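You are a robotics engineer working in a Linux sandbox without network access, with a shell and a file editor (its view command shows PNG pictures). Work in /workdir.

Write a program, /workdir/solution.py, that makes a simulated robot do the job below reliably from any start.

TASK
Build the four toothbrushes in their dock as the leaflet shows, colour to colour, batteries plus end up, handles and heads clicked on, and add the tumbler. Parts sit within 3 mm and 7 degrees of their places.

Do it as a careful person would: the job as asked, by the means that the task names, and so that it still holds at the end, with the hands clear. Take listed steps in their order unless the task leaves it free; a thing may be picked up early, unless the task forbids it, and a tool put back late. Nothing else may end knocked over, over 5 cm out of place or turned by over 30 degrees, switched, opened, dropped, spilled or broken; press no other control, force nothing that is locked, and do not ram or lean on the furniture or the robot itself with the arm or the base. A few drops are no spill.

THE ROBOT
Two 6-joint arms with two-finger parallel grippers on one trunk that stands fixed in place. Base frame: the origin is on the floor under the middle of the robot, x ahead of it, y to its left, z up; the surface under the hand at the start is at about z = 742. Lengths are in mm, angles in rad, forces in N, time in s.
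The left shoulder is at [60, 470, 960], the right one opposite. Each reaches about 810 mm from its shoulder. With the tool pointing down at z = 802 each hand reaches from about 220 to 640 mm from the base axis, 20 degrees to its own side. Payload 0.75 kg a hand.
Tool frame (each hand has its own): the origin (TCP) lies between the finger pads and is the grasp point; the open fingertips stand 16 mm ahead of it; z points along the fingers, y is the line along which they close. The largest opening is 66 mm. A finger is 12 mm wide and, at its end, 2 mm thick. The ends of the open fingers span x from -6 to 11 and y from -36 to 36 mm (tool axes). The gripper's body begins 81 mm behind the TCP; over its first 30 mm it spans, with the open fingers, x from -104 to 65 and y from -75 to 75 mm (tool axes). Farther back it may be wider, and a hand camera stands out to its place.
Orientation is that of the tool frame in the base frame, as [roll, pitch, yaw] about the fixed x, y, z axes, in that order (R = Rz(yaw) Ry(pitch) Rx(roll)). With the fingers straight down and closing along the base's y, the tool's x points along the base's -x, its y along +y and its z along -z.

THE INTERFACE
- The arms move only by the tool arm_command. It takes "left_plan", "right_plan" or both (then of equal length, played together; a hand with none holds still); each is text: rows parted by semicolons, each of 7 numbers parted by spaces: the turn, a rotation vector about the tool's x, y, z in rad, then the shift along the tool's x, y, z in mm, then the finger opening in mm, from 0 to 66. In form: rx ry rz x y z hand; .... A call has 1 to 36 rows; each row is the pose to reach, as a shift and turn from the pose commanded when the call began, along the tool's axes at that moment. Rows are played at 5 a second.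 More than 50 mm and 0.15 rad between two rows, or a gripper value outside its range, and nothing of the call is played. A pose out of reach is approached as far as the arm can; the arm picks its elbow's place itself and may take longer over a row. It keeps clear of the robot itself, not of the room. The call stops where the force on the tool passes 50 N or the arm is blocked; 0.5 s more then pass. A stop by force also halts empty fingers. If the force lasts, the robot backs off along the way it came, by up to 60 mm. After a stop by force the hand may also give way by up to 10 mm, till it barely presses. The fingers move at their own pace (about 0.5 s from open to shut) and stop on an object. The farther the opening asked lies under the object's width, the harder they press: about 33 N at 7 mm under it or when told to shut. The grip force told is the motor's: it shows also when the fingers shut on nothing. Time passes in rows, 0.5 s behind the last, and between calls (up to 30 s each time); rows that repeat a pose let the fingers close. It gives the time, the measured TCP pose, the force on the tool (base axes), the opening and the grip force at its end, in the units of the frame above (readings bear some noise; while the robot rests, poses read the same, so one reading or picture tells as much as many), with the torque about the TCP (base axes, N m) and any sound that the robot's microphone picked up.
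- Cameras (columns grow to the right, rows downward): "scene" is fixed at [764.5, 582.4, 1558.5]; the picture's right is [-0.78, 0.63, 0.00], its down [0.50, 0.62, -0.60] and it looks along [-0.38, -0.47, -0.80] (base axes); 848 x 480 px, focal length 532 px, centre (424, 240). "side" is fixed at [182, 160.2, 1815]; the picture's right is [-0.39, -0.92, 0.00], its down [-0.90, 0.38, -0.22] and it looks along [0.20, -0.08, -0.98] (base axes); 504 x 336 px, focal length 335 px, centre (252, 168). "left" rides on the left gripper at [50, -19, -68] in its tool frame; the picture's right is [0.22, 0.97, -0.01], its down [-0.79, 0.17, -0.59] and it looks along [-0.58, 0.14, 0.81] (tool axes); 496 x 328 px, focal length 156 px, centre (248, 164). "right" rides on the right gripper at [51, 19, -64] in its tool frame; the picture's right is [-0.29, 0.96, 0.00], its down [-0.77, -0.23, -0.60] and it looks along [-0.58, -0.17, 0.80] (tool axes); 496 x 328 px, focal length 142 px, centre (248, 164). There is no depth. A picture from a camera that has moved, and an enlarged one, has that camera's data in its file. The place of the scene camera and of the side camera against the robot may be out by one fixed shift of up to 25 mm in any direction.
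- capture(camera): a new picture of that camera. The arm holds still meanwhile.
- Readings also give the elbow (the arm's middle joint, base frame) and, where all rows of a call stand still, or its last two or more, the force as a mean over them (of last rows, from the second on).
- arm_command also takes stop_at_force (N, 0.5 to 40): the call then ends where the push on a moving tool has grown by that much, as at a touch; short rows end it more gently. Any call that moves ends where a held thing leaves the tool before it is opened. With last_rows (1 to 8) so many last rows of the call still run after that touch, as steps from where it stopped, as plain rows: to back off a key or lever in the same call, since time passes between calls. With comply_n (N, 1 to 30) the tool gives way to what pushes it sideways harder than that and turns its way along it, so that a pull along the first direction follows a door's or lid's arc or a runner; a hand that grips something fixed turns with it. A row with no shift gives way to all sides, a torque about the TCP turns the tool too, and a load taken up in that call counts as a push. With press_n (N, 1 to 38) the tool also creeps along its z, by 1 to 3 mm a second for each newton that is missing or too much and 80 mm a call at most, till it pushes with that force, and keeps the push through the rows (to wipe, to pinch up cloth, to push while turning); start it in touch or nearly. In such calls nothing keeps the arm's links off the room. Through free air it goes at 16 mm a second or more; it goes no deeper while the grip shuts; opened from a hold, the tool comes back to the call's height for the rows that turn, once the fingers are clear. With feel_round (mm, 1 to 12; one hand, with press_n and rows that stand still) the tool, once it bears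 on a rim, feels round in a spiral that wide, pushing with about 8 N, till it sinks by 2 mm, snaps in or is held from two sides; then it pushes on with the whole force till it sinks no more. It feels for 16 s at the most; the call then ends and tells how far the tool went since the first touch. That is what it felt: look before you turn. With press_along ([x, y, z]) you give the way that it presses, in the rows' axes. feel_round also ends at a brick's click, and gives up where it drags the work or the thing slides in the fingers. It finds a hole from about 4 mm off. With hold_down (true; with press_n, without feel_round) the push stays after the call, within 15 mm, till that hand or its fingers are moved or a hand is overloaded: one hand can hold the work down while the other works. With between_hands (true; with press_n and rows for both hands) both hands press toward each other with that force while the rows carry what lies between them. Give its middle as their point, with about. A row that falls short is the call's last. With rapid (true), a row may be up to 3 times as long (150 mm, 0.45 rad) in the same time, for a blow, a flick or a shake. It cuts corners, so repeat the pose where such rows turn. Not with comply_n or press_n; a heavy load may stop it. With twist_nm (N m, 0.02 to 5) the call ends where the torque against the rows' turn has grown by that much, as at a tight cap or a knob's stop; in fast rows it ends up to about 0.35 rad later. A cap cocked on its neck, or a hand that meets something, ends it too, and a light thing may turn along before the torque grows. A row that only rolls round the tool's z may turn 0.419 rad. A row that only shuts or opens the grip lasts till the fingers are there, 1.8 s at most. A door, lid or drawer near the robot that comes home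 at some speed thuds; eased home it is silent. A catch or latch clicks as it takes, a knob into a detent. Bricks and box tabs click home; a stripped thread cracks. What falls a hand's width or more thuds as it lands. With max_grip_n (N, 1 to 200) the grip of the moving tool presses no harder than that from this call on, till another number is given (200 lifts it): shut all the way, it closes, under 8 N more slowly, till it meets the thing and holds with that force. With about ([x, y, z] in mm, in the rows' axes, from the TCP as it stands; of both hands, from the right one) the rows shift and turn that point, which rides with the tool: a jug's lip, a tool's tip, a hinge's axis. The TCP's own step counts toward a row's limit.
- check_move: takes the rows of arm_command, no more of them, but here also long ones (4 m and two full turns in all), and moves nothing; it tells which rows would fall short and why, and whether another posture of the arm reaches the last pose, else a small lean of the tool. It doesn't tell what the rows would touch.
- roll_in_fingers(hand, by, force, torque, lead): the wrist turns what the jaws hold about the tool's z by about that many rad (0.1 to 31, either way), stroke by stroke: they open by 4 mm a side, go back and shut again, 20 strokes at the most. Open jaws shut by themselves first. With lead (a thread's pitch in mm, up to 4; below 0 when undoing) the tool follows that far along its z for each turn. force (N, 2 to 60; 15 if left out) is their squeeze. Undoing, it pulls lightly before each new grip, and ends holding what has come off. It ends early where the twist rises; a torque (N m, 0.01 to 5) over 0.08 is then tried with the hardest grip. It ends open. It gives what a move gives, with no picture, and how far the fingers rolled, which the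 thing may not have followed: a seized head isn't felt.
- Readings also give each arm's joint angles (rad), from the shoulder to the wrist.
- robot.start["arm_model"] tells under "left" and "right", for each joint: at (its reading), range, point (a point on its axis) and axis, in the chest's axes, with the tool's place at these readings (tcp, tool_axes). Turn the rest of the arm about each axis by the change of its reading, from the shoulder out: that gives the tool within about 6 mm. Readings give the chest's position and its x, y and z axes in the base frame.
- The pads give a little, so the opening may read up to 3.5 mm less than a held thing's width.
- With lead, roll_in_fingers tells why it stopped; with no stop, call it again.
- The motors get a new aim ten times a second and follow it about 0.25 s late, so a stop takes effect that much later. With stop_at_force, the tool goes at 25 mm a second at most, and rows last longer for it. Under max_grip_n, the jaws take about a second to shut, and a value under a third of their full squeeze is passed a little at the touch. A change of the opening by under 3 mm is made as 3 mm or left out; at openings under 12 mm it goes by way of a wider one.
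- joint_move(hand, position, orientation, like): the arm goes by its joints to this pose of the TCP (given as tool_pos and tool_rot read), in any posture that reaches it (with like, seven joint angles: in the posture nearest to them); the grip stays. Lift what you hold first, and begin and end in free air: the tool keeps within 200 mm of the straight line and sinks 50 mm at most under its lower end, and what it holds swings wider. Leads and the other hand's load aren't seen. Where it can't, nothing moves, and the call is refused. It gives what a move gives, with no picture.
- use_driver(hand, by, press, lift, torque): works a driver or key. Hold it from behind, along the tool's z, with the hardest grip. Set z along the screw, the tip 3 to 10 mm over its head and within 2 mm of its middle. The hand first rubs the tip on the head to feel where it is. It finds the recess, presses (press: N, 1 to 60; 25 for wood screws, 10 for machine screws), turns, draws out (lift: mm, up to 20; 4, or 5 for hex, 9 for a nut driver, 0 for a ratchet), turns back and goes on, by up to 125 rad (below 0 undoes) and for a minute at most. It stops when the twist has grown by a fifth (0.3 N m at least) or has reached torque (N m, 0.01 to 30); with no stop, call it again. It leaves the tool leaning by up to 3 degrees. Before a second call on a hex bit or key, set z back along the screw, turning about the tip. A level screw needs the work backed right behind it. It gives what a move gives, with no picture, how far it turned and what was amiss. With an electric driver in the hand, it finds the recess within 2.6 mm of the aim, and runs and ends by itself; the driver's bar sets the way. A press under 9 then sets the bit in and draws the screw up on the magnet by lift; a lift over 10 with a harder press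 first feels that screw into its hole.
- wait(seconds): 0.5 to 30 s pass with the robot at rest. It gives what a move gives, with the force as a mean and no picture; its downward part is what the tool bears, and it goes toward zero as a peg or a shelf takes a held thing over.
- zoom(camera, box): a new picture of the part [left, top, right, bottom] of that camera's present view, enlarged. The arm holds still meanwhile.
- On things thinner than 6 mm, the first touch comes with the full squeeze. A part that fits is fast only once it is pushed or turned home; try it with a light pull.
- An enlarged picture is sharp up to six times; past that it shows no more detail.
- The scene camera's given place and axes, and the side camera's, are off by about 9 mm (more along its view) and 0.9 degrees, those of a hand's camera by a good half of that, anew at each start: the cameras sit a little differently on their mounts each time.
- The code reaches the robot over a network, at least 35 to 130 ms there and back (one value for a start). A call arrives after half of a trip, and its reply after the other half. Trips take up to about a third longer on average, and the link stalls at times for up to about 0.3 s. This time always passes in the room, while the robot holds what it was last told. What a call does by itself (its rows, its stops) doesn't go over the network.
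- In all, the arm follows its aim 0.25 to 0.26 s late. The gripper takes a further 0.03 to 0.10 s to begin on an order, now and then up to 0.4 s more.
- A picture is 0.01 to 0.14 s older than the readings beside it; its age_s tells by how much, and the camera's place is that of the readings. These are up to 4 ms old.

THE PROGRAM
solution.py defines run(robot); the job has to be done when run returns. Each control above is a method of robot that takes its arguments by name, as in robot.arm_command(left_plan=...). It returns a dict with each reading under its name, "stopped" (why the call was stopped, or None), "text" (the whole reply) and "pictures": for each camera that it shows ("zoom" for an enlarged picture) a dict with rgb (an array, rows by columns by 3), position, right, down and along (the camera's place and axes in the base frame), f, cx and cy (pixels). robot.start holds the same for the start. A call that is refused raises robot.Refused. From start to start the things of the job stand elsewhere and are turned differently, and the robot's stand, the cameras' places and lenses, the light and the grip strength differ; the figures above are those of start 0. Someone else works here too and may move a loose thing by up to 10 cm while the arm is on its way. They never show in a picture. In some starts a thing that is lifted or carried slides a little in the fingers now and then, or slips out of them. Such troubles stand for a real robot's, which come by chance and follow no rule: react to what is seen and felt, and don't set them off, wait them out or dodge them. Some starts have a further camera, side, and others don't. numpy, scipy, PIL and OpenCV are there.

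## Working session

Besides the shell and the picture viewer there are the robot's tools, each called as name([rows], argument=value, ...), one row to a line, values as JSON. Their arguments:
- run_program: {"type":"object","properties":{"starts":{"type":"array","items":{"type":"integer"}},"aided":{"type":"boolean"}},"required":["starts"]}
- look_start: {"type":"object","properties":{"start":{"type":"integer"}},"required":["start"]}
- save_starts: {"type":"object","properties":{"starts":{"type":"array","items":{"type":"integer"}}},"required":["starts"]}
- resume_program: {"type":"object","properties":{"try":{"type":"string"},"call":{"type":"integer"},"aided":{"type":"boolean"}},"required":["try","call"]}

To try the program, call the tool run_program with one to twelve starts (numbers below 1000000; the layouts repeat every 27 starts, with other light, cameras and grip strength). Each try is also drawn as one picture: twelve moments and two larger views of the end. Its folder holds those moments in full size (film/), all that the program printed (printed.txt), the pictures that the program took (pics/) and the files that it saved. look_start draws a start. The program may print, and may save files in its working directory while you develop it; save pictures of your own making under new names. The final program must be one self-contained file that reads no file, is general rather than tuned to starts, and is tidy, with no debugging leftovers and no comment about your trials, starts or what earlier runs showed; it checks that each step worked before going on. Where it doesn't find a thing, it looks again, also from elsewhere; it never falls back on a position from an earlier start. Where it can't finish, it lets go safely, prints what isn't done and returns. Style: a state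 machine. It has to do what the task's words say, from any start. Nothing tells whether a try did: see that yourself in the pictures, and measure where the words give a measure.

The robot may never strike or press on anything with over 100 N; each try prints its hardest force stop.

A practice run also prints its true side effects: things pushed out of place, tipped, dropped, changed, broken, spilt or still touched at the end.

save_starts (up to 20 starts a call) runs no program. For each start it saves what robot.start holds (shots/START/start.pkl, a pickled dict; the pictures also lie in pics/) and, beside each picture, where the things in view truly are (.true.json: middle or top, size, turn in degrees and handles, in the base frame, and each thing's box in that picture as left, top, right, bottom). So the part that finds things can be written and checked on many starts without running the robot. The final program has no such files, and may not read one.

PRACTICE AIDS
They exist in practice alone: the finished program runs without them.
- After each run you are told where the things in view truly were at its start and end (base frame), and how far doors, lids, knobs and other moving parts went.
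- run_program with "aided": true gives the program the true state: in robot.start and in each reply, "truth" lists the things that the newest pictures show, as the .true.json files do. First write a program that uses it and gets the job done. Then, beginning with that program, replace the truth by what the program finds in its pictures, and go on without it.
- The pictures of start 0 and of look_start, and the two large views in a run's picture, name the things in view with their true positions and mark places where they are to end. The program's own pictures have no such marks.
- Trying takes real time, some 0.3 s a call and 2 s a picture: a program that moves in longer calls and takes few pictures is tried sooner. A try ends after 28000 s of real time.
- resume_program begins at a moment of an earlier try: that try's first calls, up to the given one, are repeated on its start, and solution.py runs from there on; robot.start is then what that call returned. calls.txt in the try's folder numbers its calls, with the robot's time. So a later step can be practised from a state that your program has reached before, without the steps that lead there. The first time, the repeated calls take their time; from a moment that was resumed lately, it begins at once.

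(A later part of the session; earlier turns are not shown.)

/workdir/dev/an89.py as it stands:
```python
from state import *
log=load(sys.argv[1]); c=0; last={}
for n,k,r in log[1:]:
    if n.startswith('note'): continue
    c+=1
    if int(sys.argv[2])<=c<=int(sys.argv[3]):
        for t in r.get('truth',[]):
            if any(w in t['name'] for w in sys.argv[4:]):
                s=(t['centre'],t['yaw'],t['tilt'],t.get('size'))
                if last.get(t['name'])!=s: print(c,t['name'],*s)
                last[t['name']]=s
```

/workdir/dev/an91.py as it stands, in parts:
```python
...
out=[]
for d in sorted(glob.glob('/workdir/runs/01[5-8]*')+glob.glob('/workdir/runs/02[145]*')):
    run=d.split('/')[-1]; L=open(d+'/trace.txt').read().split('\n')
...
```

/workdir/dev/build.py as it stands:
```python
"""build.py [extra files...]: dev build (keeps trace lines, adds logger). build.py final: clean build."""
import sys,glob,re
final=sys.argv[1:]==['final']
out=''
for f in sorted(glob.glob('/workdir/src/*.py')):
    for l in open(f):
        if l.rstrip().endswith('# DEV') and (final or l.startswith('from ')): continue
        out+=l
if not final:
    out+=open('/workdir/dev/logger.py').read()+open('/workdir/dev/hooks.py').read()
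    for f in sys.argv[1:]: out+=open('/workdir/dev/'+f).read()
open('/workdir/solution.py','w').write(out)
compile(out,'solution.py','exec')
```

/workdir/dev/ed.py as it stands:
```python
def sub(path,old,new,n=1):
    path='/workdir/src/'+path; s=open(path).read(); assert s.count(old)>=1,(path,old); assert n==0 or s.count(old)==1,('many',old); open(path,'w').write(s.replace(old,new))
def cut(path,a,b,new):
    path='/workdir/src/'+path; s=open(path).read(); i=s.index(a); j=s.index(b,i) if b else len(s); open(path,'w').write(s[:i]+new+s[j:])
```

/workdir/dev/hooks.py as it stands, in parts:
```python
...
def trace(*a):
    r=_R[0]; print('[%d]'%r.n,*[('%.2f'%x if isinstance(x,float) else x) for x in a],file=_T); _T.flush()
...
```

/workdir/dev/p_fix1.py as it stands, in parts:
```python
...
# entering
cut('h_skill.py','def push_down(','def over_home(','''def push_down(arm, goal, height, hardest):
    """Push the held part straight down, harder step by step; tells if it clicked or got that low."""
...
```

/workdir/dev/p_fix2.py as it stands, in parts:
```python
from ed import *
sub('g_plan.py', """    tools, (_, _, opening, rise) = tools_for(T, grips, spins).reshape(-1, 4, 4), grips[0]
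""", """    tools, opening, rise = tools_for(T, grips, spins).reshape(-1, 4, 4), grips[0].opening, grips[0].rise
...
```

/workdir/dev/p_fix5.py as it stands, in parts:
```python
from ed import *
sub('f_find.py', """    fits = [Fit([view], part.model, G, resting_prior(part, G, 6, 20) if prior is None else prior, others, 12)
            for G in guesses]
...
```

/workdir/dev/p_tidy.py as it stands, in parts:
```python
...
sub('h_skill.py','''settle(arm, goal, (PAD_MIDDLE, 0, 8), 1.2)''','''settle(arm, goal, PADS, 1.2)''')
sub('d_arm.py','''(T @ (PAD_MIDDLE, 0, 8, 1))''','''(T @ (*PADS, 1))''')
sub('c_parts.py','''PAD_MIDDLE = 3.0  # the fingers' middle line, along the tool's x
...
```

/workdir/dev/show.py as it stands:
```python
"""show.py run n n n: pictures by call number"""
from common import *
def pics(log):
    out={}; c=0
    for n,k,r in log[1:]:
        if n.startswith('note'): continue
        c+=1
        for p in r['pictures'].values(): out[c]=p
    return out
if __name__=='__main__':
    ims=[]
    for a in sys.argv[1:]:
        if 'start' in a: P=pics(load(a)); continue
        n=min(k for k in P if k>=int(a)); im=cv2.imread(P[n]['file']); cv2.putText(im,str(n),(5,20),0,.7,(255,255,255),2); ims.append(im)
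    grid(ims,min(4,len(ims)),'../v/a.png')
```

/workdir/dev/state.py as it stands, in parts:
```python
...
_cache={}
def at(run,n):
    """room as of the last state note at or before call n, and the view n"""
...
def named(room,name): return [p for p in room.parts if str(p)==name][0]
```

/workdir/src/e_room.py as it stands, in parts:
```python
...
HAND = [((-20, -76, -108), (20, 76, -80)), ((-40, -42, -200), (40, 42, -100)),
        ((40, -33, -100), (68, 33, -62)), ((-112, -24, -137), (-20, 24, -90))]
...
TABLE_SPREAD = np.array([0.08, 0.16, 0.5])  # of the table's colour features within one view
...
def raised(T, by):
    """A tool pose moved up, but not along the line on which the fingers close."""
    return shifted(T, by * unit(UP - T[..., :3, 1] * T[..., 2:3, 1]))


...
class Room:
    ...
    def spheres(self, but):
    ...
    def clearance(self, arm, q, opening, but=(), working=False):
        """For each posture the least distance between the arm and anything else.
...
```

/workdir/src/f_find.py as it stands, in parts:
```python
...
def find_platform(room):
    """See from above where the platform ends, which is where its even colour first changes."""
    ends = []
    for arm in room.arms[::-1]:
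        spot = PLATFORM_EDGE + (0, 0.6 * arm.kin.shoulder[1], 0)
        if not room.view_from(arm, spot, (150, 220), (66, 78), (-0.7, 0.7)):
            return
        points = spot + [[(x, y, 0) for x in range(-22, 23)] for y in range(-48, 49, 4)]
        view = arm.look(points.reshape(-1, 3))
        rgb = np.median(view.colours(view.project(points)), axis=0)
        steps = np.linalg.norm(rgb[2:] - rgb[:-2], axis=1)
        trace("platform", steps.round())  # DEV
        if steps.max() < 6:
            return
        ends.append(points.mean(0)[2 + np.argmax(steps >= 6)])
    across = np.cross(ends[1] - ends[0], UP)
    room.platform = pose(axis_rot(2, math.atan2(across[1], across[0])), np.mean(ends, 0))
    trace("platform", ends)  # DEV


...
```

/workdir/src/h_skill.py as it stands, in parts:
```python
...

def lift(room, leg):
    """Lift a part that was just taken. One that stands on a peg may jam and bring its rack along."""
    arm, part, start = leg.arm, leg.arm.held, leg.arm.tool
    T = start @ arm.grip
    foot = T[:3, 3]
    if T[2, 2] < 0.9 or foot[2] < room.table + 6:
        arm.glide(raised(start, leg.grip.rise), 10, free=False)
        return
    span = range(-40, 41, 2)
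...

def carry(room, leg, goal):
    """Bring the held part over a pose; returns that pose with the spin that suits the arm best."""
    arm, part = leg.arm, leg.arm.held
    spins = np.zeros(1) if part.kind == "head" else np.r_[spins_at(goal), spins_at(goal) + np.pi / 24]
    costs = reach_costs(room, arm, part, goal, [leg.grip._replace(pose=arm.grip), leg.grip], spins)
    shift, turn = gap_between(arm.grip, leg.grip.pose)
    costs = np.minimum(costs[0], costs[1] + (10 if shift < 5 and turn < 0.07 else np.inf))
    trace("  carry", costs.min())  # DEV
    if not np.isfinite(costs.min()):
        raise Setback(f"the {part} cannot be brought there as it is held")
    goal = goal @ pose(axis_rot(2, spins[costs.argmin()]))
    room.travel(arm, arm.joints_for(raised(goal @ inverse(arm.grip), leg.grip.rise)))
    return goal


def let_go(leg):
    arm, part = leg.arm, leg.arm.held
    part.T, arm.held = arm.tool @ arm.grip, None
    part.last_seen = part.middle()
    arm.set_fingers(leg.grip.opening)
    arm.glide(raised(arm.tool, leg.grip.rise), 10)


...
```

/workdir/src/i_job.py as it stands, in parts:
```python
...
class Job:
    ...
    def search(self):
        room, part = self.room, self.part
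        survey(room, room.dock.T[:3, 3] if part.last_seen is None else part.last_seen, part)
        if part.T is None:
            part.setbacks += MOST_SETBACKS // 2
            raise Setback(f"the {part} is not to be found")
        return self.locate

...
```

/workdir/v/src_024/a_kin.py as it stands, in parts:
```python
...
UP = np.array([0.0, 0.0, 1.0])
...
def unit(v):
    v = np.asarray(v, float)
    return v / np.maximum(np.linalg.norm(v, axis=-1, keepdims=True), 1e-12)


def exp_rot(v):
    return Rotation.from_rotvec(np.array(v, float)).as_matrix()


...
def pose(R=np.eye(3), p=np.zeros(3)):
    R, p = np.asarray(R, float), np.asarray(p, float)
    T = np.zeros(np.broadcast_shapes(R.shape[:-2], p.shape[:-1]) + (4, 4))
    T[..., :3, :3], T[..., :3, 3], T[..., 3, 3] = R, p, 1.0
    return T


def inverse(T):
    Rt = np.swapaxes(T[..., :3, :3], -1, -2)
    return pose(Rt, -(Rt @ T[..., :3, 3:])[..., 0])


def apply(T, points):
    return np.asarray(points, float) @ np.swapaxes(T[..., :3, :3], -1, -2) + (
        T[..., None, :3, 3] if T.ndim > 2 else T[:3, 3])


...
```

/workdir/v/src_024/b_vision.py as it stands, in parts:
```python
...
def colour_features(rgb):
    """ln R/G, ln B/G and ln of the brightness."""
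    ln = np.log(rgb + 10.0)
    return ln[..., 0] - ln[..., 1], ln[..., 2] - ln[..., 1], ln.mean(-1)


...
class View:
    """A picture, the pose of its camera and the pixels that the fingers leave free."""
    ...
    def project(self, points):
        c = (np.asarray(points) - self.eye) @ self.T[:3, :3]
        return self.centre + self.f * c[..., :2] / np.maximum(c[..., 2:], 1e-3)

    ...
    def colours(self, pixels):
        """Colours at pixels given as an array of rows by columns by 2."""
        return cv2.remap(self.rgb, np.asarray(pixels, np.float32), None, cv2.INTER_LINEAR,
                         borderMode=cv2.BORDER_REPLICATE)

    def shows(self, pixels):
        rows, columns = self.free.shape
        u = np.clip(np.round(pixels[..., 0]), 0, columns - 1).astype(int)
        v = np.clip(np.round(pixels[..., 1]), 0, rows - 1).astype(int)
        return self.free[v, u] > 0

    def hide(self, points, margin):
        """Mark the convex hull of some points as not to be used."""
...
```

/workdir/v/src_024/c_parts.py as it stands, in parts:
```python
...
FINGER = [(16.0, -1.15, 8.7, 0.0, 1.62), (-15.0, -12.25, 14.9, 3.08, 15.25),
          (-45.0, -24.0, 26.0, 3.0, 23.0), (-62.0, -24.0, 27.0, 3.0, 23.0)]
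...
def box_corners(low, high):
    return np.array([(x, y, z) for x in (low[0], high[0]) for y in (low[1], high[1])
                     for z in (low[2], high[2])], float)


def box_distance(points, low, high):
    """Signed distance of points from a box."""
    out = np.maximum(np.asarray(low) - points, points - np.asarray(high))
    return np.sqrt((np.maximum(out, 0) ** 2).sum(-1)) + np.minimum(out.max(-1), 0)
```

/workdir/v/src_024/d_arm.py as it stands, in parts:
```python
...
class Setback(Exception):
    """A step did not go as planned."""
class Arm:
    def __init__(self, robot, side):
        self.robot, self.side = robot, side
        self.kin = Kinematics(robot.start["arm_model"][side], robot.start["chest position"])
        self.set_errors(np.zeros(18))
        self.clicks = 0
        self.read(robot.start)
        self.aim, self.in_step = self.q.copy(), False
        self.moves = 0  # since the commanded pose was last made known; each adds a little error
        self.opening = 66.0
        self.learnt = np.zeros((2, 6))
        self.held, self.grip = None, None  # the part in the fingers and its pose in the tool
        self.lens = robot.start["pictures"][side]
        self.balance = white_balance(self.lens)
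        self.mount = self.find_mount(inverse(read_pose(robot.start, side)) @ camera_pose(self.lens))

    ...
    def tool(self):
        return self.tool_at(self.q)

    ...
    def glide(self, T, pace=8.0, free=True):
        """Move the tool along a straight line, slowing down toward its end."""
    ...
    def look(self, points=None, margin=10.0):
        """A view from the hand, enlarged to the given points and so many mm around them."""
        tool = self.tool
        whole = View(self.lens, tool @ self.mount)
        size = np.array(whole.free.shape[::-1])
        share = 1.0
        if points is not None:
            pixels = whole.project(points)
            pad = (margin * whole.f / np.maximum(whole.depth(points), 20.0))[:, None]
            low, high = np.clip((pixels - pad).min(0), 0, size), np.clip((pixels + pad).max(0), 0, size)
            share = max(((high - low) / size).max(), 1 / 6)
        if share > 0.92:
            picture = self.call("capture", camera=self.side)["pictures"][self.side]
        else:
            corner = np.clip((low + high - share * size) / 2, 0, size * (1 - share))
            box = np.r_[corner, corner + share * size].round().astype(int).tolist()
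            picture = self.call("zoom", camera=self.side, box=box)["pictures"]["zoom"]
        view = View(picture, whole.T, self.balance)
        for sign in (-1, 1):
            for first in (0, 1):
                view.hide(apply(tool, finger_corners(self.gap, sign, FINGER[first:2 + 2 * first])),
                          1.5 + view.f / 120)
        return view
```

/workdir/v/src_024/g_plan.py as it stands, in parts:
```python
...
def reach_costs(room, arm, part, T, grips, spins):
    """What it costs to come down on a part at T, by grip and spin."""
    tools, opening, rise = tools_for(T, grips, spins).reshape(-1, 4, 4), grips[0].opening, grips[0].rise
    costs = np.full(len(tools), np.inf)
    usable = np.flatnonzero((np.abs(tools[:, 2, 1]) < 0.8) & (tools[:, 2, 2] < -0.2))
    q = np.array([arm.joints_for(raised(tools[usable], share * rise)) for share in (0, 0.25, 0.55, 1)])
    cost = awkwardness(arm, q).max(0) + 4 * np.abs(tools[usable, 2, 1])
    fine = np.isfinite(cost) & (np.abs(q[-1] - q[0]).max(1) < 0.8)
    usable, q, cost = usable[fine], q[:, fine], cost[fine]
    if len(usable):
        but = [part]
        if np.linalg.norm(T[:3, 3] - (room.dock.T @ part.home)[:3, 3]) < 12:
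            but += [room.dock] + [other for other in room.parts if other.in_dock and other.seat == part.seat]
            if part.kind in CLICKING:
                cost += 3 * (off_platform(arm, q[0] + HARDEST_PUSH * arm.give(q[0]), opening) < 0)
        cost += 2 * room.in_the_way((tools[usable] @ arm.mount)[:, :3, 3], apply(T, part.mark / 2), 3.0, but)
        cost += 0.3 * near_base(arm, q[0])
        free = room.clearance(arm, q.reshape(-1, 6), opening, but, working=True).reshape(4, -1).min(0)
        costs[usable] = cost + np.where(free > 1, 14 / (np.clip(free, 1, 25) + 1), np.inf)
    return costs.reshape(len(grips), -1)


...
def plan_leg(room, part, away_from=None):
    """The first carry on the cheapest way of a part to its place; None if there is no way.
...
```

```bash
cd /workdir/dev && cat > p_rack.py <<'EOF'
from ed import *
cut('h_skill.py','def lift(room, leg):','def carry(room','''def rack_has_moved(arm, T):
    """Whether what the held part stood on looks other than in the last view before it was taken."""
    part, before = arm.held, arm.view
    radius, height = part.bulk[:, 3].max() + 3, part.bulk[-1, 2:].sum() + 3
    hull = box_corners((-radius, -radius, -4), (radius, radius, height))
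    around = T[:3, 3] + [(x, y, 0) for x in range(-60, 61, 2) for y in range(-60, 61, 2)]
    shown, features = True, []
    for view, place in ((before, T), (arm.look(around), arm.tool @ arm.grip)):
        view.hide(apply(place, hull), 0)
        pixels = view.project(around)
        shown &= view.shows(pixels)
        features.append(np.c_[colour_features(view.colours(pixels[None])[0])])
    changed = (np.abs(features[1] - features[0]) > TABLE_SPREAD).any(1)[shown]
    trace("  rack", len(changed), changed.mean())  # DEV
    return len(changed) > 80 and changed.mean() > 0.27


def lift(room, leg):
    """Lift a part that was just taken. One that stands on a peg may jam and bring its rack along."""
    arm, part, start = leg.arm, leg.arm.held, leg.arm.tool
    T = start @ arm.grip
    foot = T[:3, 3]
    if T[2, 2] < 0.9 or foot[2] < room.table + 6:
        arm.glide(raised(start, leg.grip.rise), 10, free=False)
        return
    pegs = np.array([*room.uneven, foot[:2]]) - foot[:2]
    inward = np.r_[unit(pegs[np.linalg.norm(pegs, axis=1) < 200].sum(0)), 0]
    lean = exp_rot(min(0.02 + 0.02 * part.setbacks, 0.07) * np.cross(UP, inward))
    leaning = pose(lean, foot - lean @ foot) @ start
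    arm.glide(raised(leaning, 4), 3, free=False)
    arm.glide(raised(leaning, leg.grip.rise), 8, free=False)
    if rack_has_moved(arm, T):
        arm.glide(start, 6, free=False)
        let_go(leg)
        raise Setback(f"the {part} sticks to its peg")


''')
sub('d_arm.py','''        self.lens = robot.start["pictures"][side]
''','''        self.lens, self.view = robot.start["pictures"][side], None  # the first picture and the last view
''')
sub('d_arm.py','''        view = View(picture, whole.T, self.balance)
''','''        view = self.view = View(picture, whole.T, self.balance)
''')
sub('f_find.py','steps.max() < 6','steps.max() < 8')
sub('f_find.py','steps >= 6','steps >= 8')
EOF
python p_rack.py && cd .. && python dev/build.py && python dev/tx.py 021_start22 645 660 | cut -c1-220 | head -50; grep -n "green head" runs/021_start22/trace.txt | head -20
```

```text
645 arm_command 885.0 right rows 12 [371.0, -312.0, 904.6] gap 28.6 grip 0.2 F [0.4, -0.9, 2.2] None []
646 zoom None right rows 1 None gap None grip None F None None []
647 zoom None right rows 1 None gap None grip None F None None []
648 capture None right rows 1 None gap None grip None F None None []
649 arm_command 887.2 right rows 2 [371.0, -312.0, 904.6] gap 28.6 grip 0.0 F [0.2, -0.1, 2.1] None []
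650 arm_command 893.8 right rows 30 [322.4, -238.4, 857.8] gap 28.6 grip 0.0 F [-3.4, -4.5, 2.5] None []
651 zoom None right rows 1 None gap None grip None F None None []
652 arm_command 895.4 right rows 4 [320.8, -238.9, 842.5] gap 28.6 grip 0.1 F [1.3, 2.0, 0.6] None []
653 arm_command 897.5 right rows 8 [321.4, -237.6, 800.2] gap 28.6 grip 0.0 F [-4.4, -5.7, 3.6] None []
654 arm_command 898.7 right rows 2 [321.6, -237.5, 800.0] gap 8.1 grip 28.5 F [-1.2, -2.5, 2.7] None []
655 zoom None right rows 1 None gap None grip None F None None []
656 arm_command 900.2 right rows 4 [321.1, -237.1, 804.4] gap 8.1 grip 28.7 F [-4.3, -5.3, 1.7] None []
657 arm_command 902.5 right rows 9 [320.7, -235.4, 856.1] gap 8.1 grip 29.0 F [-0.3, -0.1, -3.3] None []
658 zoom None right rows 1 None gap None grip None F None None []
659 zoom None right rows 1 None gap None grip None F None None []
660 joint_move 903.5 right rows 1 [320.7, -235.4, 856.1] gap 8.1 grip 28.9 F [0.3, 0.4, -4.9] None []
95:[97]   close green head 0.96 174 0.96 [-0.11 -0.3   0.26] -123.94
431:[563]   close green head 0.93 163 0.93 [-0.6   1.06 -0.21] -122.66
462:[602]   hidden green head [0 0 0 0 0 0 0]
491:[643] STATE locate green head
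492:[646]   close green head 0.98 179 0.98 [ 0.86 -1.35  0.84] -124.06
494:[648] STATE take green head
495:[648] plan green head end 0 side 1 grip (2, 52) lateral -0.00 cost 6.16 3.39 direct 6.16
496:[651]   close green head 1.00 123 1.00 [-0.33  0.52 -1.3 ] -122.78
501:[659] STATE seat green head
517:[679] STATE verify green head
519:[683]   close green head 0.95 164 0.00 [-0.3  -0.12  0.83] -17.06
520:[683]   offset green head [-0.24 -0.21  0.83 -0.52  0.87  1.9 ] True [ 1.2 -2.1  0.5  0.   2. ]
521:[683] STATE choose green head
619:[811] STATE verify green head
621:[814]   close green head 1.00 175 0.00 [0.75 0.44 0.26] -16.66
622:[814]   offset green head [0.56 0.67 0.25 0.75 0.61 2.48] True [ 1.2 -2.1  0.5  0.   2. ]
623:[814] STATE choose green head
```

```bash
cd /workdir && sed -n 425,500p runs/021_start22/trace.txt | cut -c1-200; python dev/show.py 021_start22 646 647 648 651 655 658
```

```text
[559]   close orange handle 0.99 164 0.00 [0.32 0.21 0.48] 4.89
[559]   offset orange handle [ 0.23  0.31  0.48 -0.5   0.78 23.7 ] True [   0.1   -0.9    0.9    0.  -144. ]
[559] STATE choose orange handle
[559] STATE locate blue head
[561]   close blue head 0.97 171 0.97 [-0.14  1.52 -1.07] -99.11
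[562]   hidden purple head [1 1 1 1 1 0 0]
[563]   close green head 0.93 163 0.93 [-0.6   1.06 -0.21] -122.66
[564]   close orange head 0.99 202 0.99 [-0.65  1.12  0.86] -90.44
[565] STATE take blue head
[565] plan blue head end 0 side 1 grip (2, 52) lateral 0.00 cost 7.93 4.72 direct 7.93
[568]   close blue head 0.94 134 0.94 [ 1.3  -0.49 -0.65] -99.17
[570]   settle 0 [ 0.11 -0.86  0.43]
[571]   shut 8.60 8.94
[575]   rack 98 [0.]
[576]   inhand 0.94 120 0.94 [-0.13 -1.22 -0.13  0.78  0.43  0.18] 120 gap 8.60
[576] STATE seat blue head
[576]   carry 1.16
[579]   inhand 0.93 119 0.93 [-0.   -0.01 -0.01 -0.    0.    0.  ] 119 gap 8.60
[581]   inhand 0.94 119 0.94 [-0.   -0.01 -0.01 -0.    0.    0.  ] 119 gap 8.60
[582]   dock 0.71 76 [-0.39 -0.14 -1.  ]
[582]   host 0.87 76 [ 0.18 -1.64]
[583]   settle 0 [ 0.08  0.04 -1.48]
[584]   enter 0 [ 1.52  1.14 -2.47] [2.2 0.4 5.4]
[585]   push 4 [-0.23 -0.28  7.64] [-1.  -2.5  7.5] 0
[587]   down [0.29 0.95 7.68] [0.9 0.1 5.3]
[588]   push 4.00 [0.56 0.47 6.79] [-1.9 -2.6 10.5] 0
[589]   push 8.00 [0.25 0.55 6.22] [-2.1 -0.8 13.9] 0
[590]   push 12.00 [0.48 0.09 5.15] [ 0.9  1.  15.7] 0
[591]   push 16.00 [ 0.39 -0.49  4.65] [ 0.1  0.9 19.2] 0
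[592]   push 20.00 [-0.44 -1.35  0.66] [ 0.1  0.6 22. ] 1
[595] STATE verify blue head
[598]   see dock 0.89 244 [-0.51 -0.51  0.29  0.24  0.15  0.32]
[599]   close blue head 0.97 142 0.00 [ 0.36 -0.41  0.52] -19.46
[599]   offset blue head [ 0.48 -0.27  0.52 -0.72  0.14 -0.84] True 
[599] STATE choose blue head
[599] STATE locate purple head
[601]   close purple head 0.96 193 0.96 [-0.21  0.36 -0.22] -89.69
[602]   hidden green head [0 0 0 0 0 0 0]
[603] STATE take purple head
[603] plan purple head end 0 side 0 grip (0, 36) lateral 0.00 cost 1.36 0.75 direct 1.36
[607]   close purple head 1.00 155 1.00 [-0.53  0.02 -0.02] -88.69
[609]   settle 0 [-0.68  0.56 -1.59]
[610]   shut 11.40 13.77
[614]   rack 207 [18.03 18.59 17.51 20.22 22.47 24.52 29.79 32.02 32.36 32.12 28.46 25.03 25.69]
[615]   inhand 0.98 122 0.98 [-0.07  0.85  2.15 -2.35  0.1   0.  ] 122 gap 11.40
[615] STATE seat purple head
[615]   carry 0.76
[618]   inhand 0.95 90 0.97 [-0.11 -0.04  0.01 -0.14  0.23  0.04] 93 gap 11.40
[620]   inhand 0.99 95 0.99 [-0.01  0.   -0.    0.    0.    0.  ] 95 gap 11.40
[621]   dock 0.81 164 [ 0.6  -0.69 -0.17]
[621]   host 1.00 39 [0.62 0.62]
[626]   settle 4 [ 0.22  0.22 -1.23]
[627]   enter 0 [ 2.27  0.29 -2.02] [ 0.1 -1.2  5.2]
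[628]   push 4 [ 1.14 -0.28 11.17] [-0.1 -1.8  7.3] 0
[629]   push 8 [0.11 1.08 6.45] [ 0.4 -3.   9.5] 0
[631]   down [ 0.71 -0.6   6.87] [ 0.3 -1.9  4.6]
[632]   push 4.00 [ 1.12 -0.62  6.69] [-1.6  2.1  6.7] 0
[633]   push 8.00 [ 0.38 -0.09  5.89] [-1.8  3.3 11.1] 0
[634]   push 12.00 [ 0.43 -0.28  5.08] [-1.7  0.3 15.2] 0
[635]   push 16.00 [-0.04  0.94  4.34] [ 0.3  0.1 18.1] 0
[636]   push 20.00 [-0.87  1.32  0.35] [ 0.3 -2.5 22.1] 1
[639] STATE verify purple head
[642]   see dock 0.90 120 [-0.81  0.1   0.93  0.19 -0.09 -0.32]
[643]   close purple head 0.97 110 0.00 [0.13 0.8  0.09] -18.62
[643]   offset purple head [-0.13  0.8   0.09  0.98  0.88  0.31] True [-0.3 -2.1  0.5  1.   0. ]
[643] STATE choose purple head
[643] STATE locate green head
[646]   close green head 0.98 179 0.98 [ 0.86 -1.35  0.84] -124.06
[647]   close orange head 0.94 179 0.94 [ 0.95 -1.31 -0.08] -91.98
[648] STATE take green head
[648] plan green head end 0 side 1 grip (2, 52) lateral -0.00 cost 6.16 3.39 direct 6.16
[651]   close green head 1.00 123 1.00 [-0.33  0.52 -1.3 ] -122.78
[653]   settle 0 [-0.42  0.86  0.11]
[654]   shut 8.10 8.94
[658]   rack 103 [20.81 20.32 20.74 24.17 28.87 33.68 53.4  68.62 81.43 46.39 34.47 34.3  34.76]
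[659]   inhand 0.97 93 0.97 [ 0.85 -1.87  0.09 -3.51 -0.64  0.15] 93 gap 8.10
```

View /workdir/v/a.png

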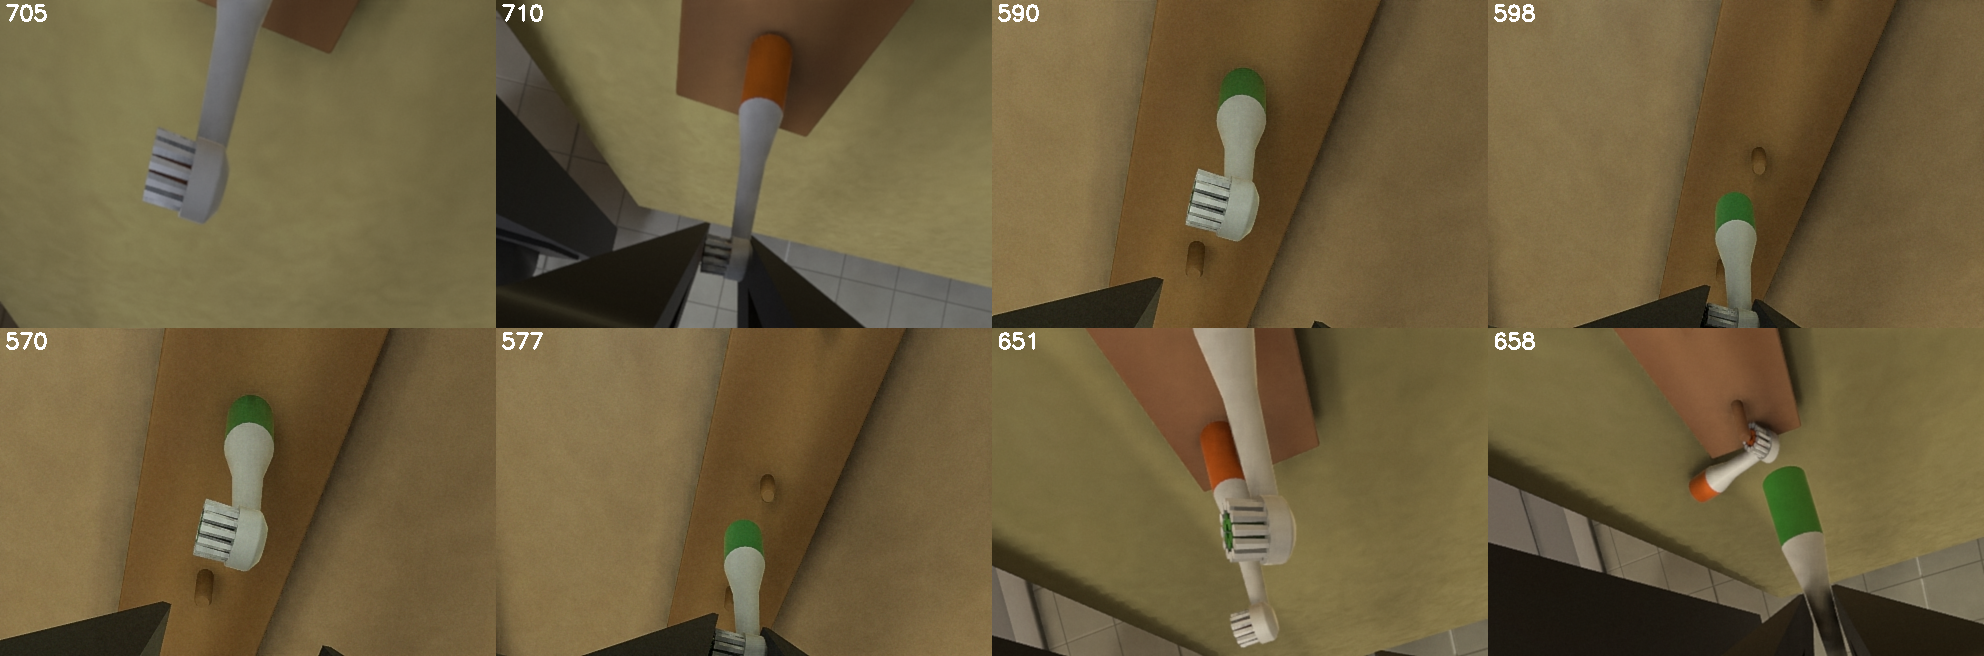

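```bash
cd /workdir && cat dev/show.py; ls -lt v | head -5
```

```text
"""show.py run n n n: pictures by call number"""
from common import *
def pics(log):
    out={}; c=0
    for n,k,r in log[1:]:
        if n.startswith('note'): continue
        c+=1
        for p in r['pictures'].values(): out[c]=p
    return out
if __name__=='__main__':
    ims=[]
    for a in sys.argv[1:]:
        if 'start' in a: P=pics(load(a)); continue
        n=min(k for k in P if k>=int(a)); im=cv2.imread(P[n]['file']); cv2.putText(im,str(n),(5,20),0,.7,(255,255,255),2); ims.append(im)
    grid(ims,min(4,len(ims)),'../v/a.png')
total 10996
-rw-r--r-- 1 agent agent 1571294 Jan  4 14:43 a.png
drwxr-xr-x 2 agent agent    4096 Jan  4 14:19 src_024
-rw-r--r-- 1 agent agent   44801 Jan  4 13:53 a_handle.png
-rw-r--r-- 1 agent agent     346 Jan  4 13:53 o1.txt
```

```bash
cd /workdir/dev && python show.py 021_start22 646 647 648 651 655 658
```

```text
(no output)
```

View /workdir/v/a.png

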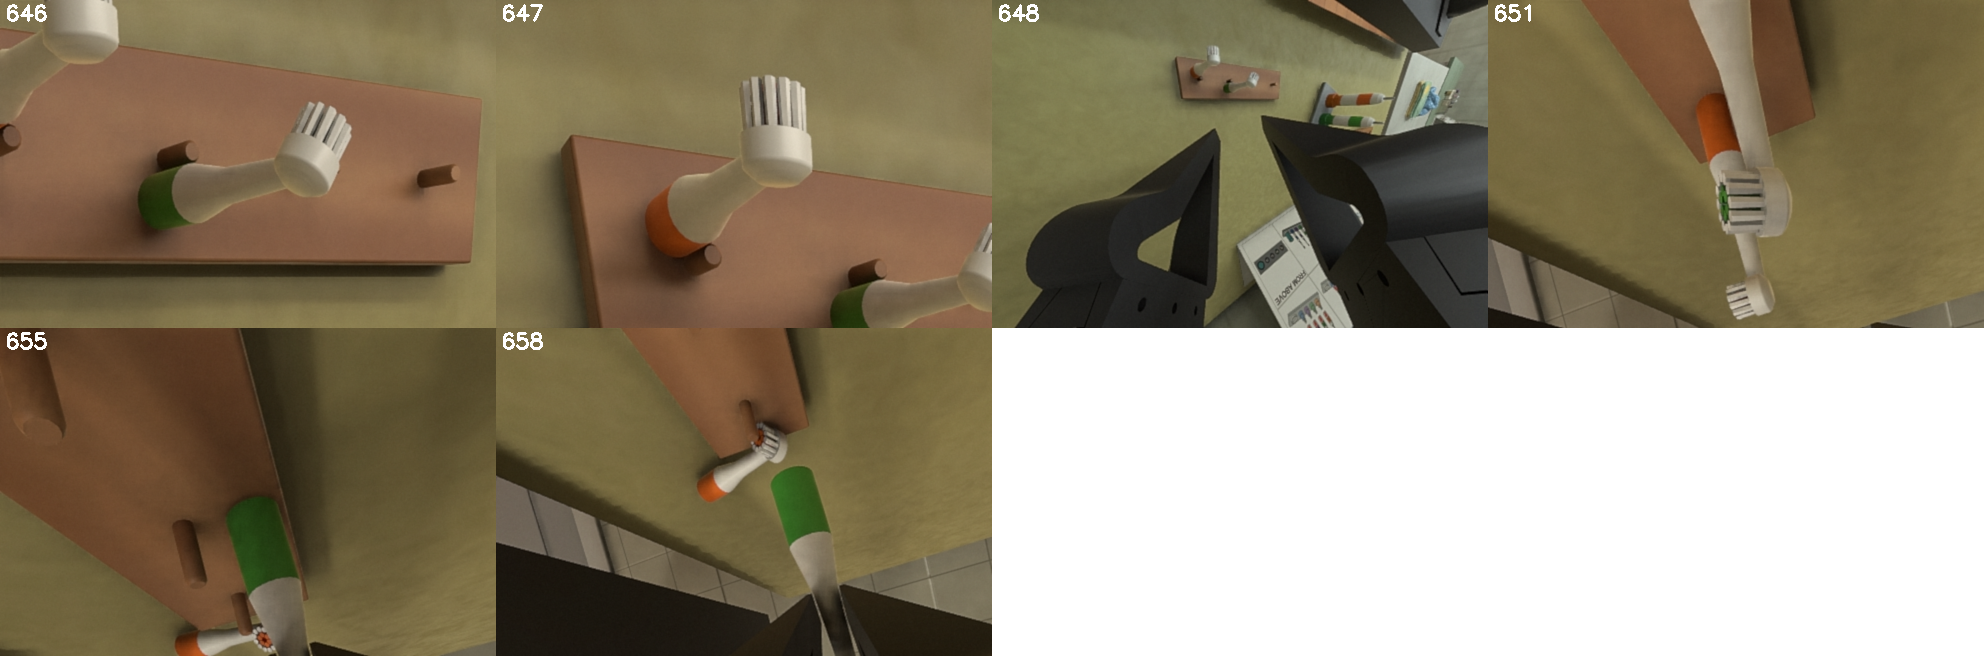

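```bash
cd /workdir/dev && cat state.py && cat common.py | head -40; nproc
```

```text
from common import *
import g_plan,f_find
from g_plan import *
class Fake:
    def __init__(s,S): s.start=dict(S,pictures={c:withrgb(p) for c,p in S['pictures'].items()})
def restore(run):
    log=load(run); r=Fake(log[0][2]); st=[k for n,k,_ in log if n=='note:state'][0]
    arms=[Arm(r,s) for s in ('left','right')]; room=Room(arms)
    for a,e in zip(arms,st['x'][:36].reshape(2,18)): a.set_errors(e); a.q=PARKED.copy()
    room.dock=Dock(*st['dock']); room.table=room.dock.T[2,3]; room.leaflet=st['leaflet']; room.searching=False; room.bare,room.clutter,room.to_clutter=st['maps']
    for k,c,T,seat in st['parts']: p=Part(k,c,room.dock.scale,seat); p.T=T; room.parts.append(p)
    room.finds+=[p.middle()[:2] for p in room.parts if p.T is not None]; room.to_clutter=room.to_clutter.astype(float)
    return log,room
def views(log):
    out={}
    for i,(n,k,r) in enumerate(log):
        if n=='note:view':
            p=list(log[i-1][2]['pictures'].values())[0]; out[k['n']]=(p,k)
    return out
def mkview(p,k):
    v=View(withrgb(p),k['T'],k['balance'])
    for sign in (-1,1):
        for first in (0,1): v.hide(apply(k['tool'],finger_corners(k['gap'],sign,FINGER[first:2+2*first])),1.5+v.f/120)
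    v.n=k['n']; return v
def bgr(v): return np.clip(v.rgb[:,:,::-1],0,255).astype('u1').copy()

def draw_room(room,title=''):
    im=np.full(room.bare.shape+(3,),150,'u1'); im[room.bare]=235; im[room.clutter]=(150,150,255); im[room.to_clutter==0]=(0,0,200)
    im=cv2.resize(im[::-1,::-1],None,fx=3,fy=3,interpolation=cv2.INTER_NEAREST)
    px=lambda p:(int((684-p[1])*3/8),int((804-p[0])*3/8)); C=[(0,128,255),(0,160,0),(200,0,160),(255,100,0),(160,160,0),0,0,(0,0,0)]
    cv2.polylines(im,[np.array([px(c) for c in room.dock.corners()[[0,2,6,4]]])],True,(0,0,0))
    for p in room.parts:
        if p.T is not None:
            for s in p.spheres(p.T): cv2.circle(im,px(s),int(s[3]*3/8),C[p.colour],-1)
    if room.leaflet: T,lo,hi=room.leaflet; cv2.line(im,px(apply(T,[lo[0],0,0])),px(apply(T,[hi[0],0,0])),(255,0,0),2)
    cv2.putText(im,title,(5,15),0,.5,(0,0,0)); return im

_cache={}
def at(run,n):
    """room as of the last state note at or before call n, and the view n"""
    if run not in _cache:
        log=load(run); r=Fake(log[0][2]); _cache[run]=log,[Arm(r,s) for s in ('left','right')],views(log)
    log,arms,V=_cache[run]
    st=[k for m,k,_ in log if m=='note:state' and k['n']<n] or [k for m,k,_ in log if m=='note:state'][:1]; st=st[-1]
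    room=Room(arms)
    for a,e in zip(arms,st['x'][:36].reshape(2,18)): a.set_errors(e)
    room.dock=Dock(*st['dock']); room.table=room.dock.T[2,3]; room.leaflet=st['leaflet']; room.searching=False; room.finds=st.get('finds',room.finds); room.platform=st.get('platform',pose(p=PLATFORM_EDGE)); room.uneven=st.get('uneven',room.uneven)
    room.bare,room.clutter,room.to_clutter=([k['maps'] for m,k,_ in log if m=='note:state' and k['maps'] and k['n']<=st['n']] or [(room.bare,room.clutter,room.to_clutter)])[-1]; room.to_clutter=room.to_clutter.astype(float)
    for (k,c,T,seat),fl in zip(st['parts'],st['flags']):
        p=Part(k,c,room.dock.scale,seat); p.T=T; p.in_dock,p.done,p.clicked=fl; room.parts.append(p)
    for a,(q,gap,held,grip) in zip(arms,st['arms']):
        a.q,a.gap,a.grip=q,gap,grip; a.held=None if held is None else room.parts[held]
    room.st=st; room.part=None if st['part'] is None else room.parts[st['part']]
    return room,(mkview(*V[n]) if n in V else None)
def named(room,name): return [p for p in room.parts if str(p)==name][0]
import sys,glob,pickle,json,os
sys.path.insert(0,'/workdir/src'); sys.path.insert(0,'/workdir')
import numpy as np, cv2
np.set_printoptions(precision=2,suppress=True,linewidth=200)
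from plot import *
def load(run):
    d=glob.glob(f'/workdir/runs/{run}')[0]
    log=pickle.load(open(d+'/log.pkl','rb'))
    files=sorted([f for f in glob.glob(d+'/pics/*.png') if not os.path.basename(f).startswith('000_')],key=lambda f:int(os.path.basename(f).split('_')[0]))
    i=0
    for n,k,r in log:
        for c,p in r.get('pictures',{}).items():
            if n=='start': p['file']=f'{d}/pics/000_{c}.png'
            elif 'saved' in p: p['file']=d+'/'+p['saved']
            else:
                p['file']=files[i] if i<len(files) else None; i+=1
    return log
def withrgb(p):
    return dict(p,rgb=cv2.imread(p['file'])[:,:,::-1].copy())
def draw_fit(fit,up=1,k=0):
    e=fit.edges[k]; im=np.clip(e.view.rgb[:,:,::-1],0,255).astype('u1').copy()
    im[e.view.free==0]=im[e.view.free==0]//2+np.array([60,0,0],'u1')
    im=cv2.resize(im,None,fx=up,fy=up,interpolation=cv2.INTER_CUBIC)
    P=e.view.project(e.points@fit.T[:3,:3].T+fit.T[:3,3])
    for p,g in zip(P,fit.inliers()[k]): cv2.circle(im,tuple(int(x) for x in np.round(((p+.5)*up-.5)*16)),16,(0,255,255) if g else (0,0,255),-1,cv2.LINE_AA,4)
    cv2.putText(im,'%.2f %d'%(fit.share,fit.count),(5,15),0,.5,(255,255,255))
    return im
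2
```

```bash
cd /workdir/dev && cat > an93.py <<'EOF'
import os; os.environ['OMP_NUM_THREADS']=os.environ['OPENBLAS_NUM_THREADS']='1'
from state import *
import state,re,e_room,a_kin
from multiprocessing import Pool
old=e_room.hand_distance
def new(points, opening):
    sections = np.array(FINGER[::-1])
    back, front, outer = (np.interp(points[..., 2], sections[:, 0], sections[:, k]) for k in (1, 2, 4))
    side, ones = opening / 2 + outer, np.ones_like(outer)
    distance = box_distance(points, np.stack([back, -side, -81 * ones], -1), np.stack([front, side, FINGER[0][0] * ones], -1))
    for box in HAND: distance = np.minimum(distance, box_distance(points, *box))
    return distance
def one(d):
    run=d.split('/')[-1]; out=[]
    for l in open(d+'/trace.txt'):
        if re.search(r'\] plan ',l):
            n=int(l[1:l.index(']')]); room,_=at(run,n+1); r=[]
            if room.part is None or room.part.T is None: continue
            for f in (old,new):
                e_room.hand_distance=f; got=[]
                g_plan.trace=lambda *a: got.append(a)
                plan_leg(room,room.part); r.append((got[0][3],got[0][5],got[0][7],round(float(got[0][11]),1)) if got else (None,None,None,99))
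            out.append((run,n,str(room.part),r))
    state._cache.clear(); return out
if __name__=='__main__':
    with Pool(2) as p: R=sum(p.map(one,sorted(glob.glob('/workdir/runs/02[145]*'))),[])
    print(len(R))
    for r in R:
        if abs(r[3][0][3]-r[3][1][3])>0.25: print(*r)
EOF
time python an93.py 2>&1 | sed 's/np.int64//g' | tail -40
```

```text
Still running in the background as job /tmp/bash_jobs.1000/edd607f92698 (pid 9610).
```

```bash
cat /tmp/bash_jobs.1000/edd607f92698/stdout /tmp/bash_jobs.1000/edd607f92698/stderr
```

```text
430
021_start14 232 orange barrel [((0), (0), (0, 36), 5.1), ((0), (0), (1, 36), 10.6)]
021_start17 601 purple head [((0), (1), (0, 56), 6.3), ((0), (1), (2, -60), 6.7)]
024_start14 222 orange barrel [((0), (0), (0, 24), 6.3), ((0), (0), (1, 24), 7.8)]
024_start14 236 orange barrel [((0), (0), (1, 36), 6.9), ((0), (0), (1, 24), 8.0)]
024_start17 600 purple head [((0), (1), (0, 56), 6.4), ((0), (1), (2, -60), 6.7)]
024_start23 555 purple head [((0), (1), (0, 48), 3.9), ((0), (1), (0, 48), 4.8)]
024_start23 721 purple head [((0), (1), (0, 48), 1.8), ((0), (1), (0, 48), 2.5)]
025_start14 355 orange barrel [((0), (0), (0, -15), 8.0), ((0), (0), (1, 24), 15.5)]
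025_start23 580 purple head [((0), (1), (0, 48), 3.8), ((0), (1), (0, 48), 4.8)]
025_start35 384 purple handle [((0), (1), (3, -75), 7.7), ('lying', (1), (0, 90), 11.4)]
025_start54 604 green head [((0), (1), (0, 24), 2.7), ((0), (1), (0, 24), 3.0)]

real	20m54.712s
user	40m41.569s
sys	0m13.727s
```

```bash
cd /workdir/dev && cat > an94.py <<'EOF'
from an93 import *
for run,n in (('021_start22',648),('021_start14',232),('025_start14',355),('025_start35',384)):
    room,_=at(run,n+1); e_room.hand_distance=old; leg=plan_leg(room,room.part); tool=room.part.T@inverse(leg.grip.pose)
    print(run,room.part,leg.grip.opening,room.part.T[:3,3])
    for name,TT in (('take',tool),):
      for p in room.parts:
        if p is not room.part and p.T is not None:
            for up in (0,.25,.55,1):
                s=p.spheres(p.T); P=apply(inverse(raised(TT,up*leg.grip.rise)),s[:,:3]); a=old(P,leg.grip.opening)-s[:,3]; b=new(P,leg.grip.opening)-s[:,3]
                if b.min()<12: print('  ',up,p,a.min().round(1),b.min().round(1),P[b.argmin()])
EOF
python an94.py
```

```text
021_start22 green head 28.938697503512714 [ 336.65 -238.31  750.3 ]
021_start14 orange barrel 39.738239293893095 [186.96 615.38 734.46]
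025_start14 orange barrel 39.71577449344265 [189.12 615.3  735.24]
025_start35 purple handle 32.331494899073675 [ 399.85 -339.53  763.14]
```

```bash
cd /workdir/dev && cat > an94.py <<'EOF'
from an93 import *
for run,n in (('021_start22',648),('021_start14',232),('025_start14',355),('025_start35',384)):
    room,_=at(run,n+1); e_room.hand_distance=old; leg=plan_leg(room,room.part); tool=room.part.T@inverse(leg.grip.pose)
    print(run,room.part,leg.grip.opening,room.part.T[:3,3],tool[:3,3],tool[:3,2])
    s=room.spheres([room.part])
    for up in (0,.25,.55,1):
        P=apply(inverse(raised(tool,up*leg.grip.rise)),s[:,:3]); a=old(P,leg.grip.opening)-s[:,3]; b=new(P,leg.grip.opening)-s[:,3]
        print('  ',up,a.min().round(1),b.min().round(1),P[b.argmin()],s[b.argmin()])
    if n==648:
        p=named(room,'orange head'); print(p.T); print(apply(inverse(tool),p.spheres(p.T)[:,:3]))
EOF
python an94.py; python an89.py 021_start22 640 660 head | tail -20
```

```text
021_start22 green head 28.938697503512714 [ 336.65 -238.31  750.3 ] [ 337.33 -229.98  798.64] [-0.06 -0.79 -0.62]
   0 35.8 35.8 [-41.95 -14.06  37.43] [ 319.41 -284.17  808.64   10.28]
   0.25 32.0 32.0 [-30.71 -14.06  46.22] [ 319.41 -284.17  808.64   10.28]
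   0.55 33.6 33.6 [-17.22 -14.06  56.78] [ 319.41 -284.17  808.64   10.28]
   1 46.3 46.3 [  3.01 -14.06  72.61] [ 319.41 -284.17  808.64   10.28]
[[  -0.03    1.     -0.    319.54]
 [  -1.     -0.03    0.   -284.2 ]
 [   0.      0.      1.    749.65]
 [   0.      0.      0.      1.  ]]
[[  0.27 -13.84  70.49]
 [ -7.47 -13.88  64.43]
 [-15.91 -13.92  57.81]
 [-23.66 -13.96  51.75]
 [-29.99 -14.    46.79]
 [-36.32 -14.03  41.83]
 [-41.95 -14.06  37.43]]
021_start14 orange barrel 39.738239293893095 [186.96 615.38 734.46] [187.78 616.91 774.63] [-0.22 -0.55 -0.81]
   0 18.2 1.7 [-6.54 -2.81  5.56] [182. 610. 774.   0.]
   0.25 17.1 -0.9 [ 0.38 -2.81 15.07] [182. 610. 774.   0.]
   0.55 17.2 -0.1 [-3.08 -2.91 10.31] [182. 610. 794.   0.]
   1 17.2 -0.5 [-2.4  -3.01 11.25] [182. 610. 814.   0.]
025_start14 orange barrel 39.71577449344265 [189.12 615.3  735.24] [192.57 619.   773.68] [-0.18 -0.2  -0.96]
   0 10.3 -0.6 [ 25.41   0.96 -45.17] [184. 610. 824.   0.]
   0.25 19.0 -0.5 [ 24.94   1.02 -43.48] [184. 610. 834.   0.]
   0.55 19.3 0.3 [10.47  0.79  8.66] [184. 610. 794.   0.]
   1 19.2 0.2 [10.16  0.91  9.77] [184. 610. 814.   0.]
025_start35 purple handle 32.331494899073675 [ 399.85 -339.53  763.14] [ 357.66 -298.59  770.6 ] [ 0.22 -0.21 -0.95]
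   0 14.7 14.7 [ 93.45  -8.93 -84.62] [ 268.96 -224.95  822.4    10.73]
   0.25 19.4 19.4 [ 98.11  -8.93 -70.21] [ 268.96 -224.95  822.4    10.73]
   0.55 26.1 26.1 [103.7   -8.93 -52.91] [ 268.96 -224.95  822.4    10.73]
   1 45.6 45.6 [112.08  -8.93 -26.96] [ 268.96 -224.95  822.4    10.73]
640 orange brush head [302.0, -283.0, 783.0] -91.0 0 [13.0, 16.0, 67.0]
640 green brush head [320.0, -236.0, 783.0] -123.0 0 [13.0, 16.0, 67.0]
640 purple brush head [432.0, 25.0, 892.0] -20.0 1 [13.0, 16.0, 67.0]
654 orange brush head [283.0, -312.0, 752.0] -77.0 79 [13.0, 16.0, 67.0]
654 green brush head [319.0, -236.0, 783.0] -121.0 4 [13.0, 16.0, 67.0]
656 orange brush head [282.0, -308.0, 750.0] -159.0 79 [13.0, 16.0, 67.0]
656 green brush head [319.0, -236.0, 788.0] -121.0 3 [13.0, 16.0, 67.0]
657 green brush head [319.0, -236.0, 840.0] -122.0 3 [13.0, 16.0, 67.0]
```

```bash
cd /workdir/dev && cat > p_shut.py <<'EOF'
from ed import *
sub('g_plan.py','''        costs[usable] = cost + np.where(free > 1, 14 / (np.clip(free, 1, 25) + 1), np.inf)
''','''        fine = (free > 1) & (room.clearance(arm, q[0], grips[0].width, but, working=True) > 1)
        costs[usable] = cost + np.where(fine, 14 / (np.clip(free, 1, 25) + 1), np.inf)
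''')
EOF
python p_shut.py && cd .. && python dev/build.py
```

```text
(no output)
```

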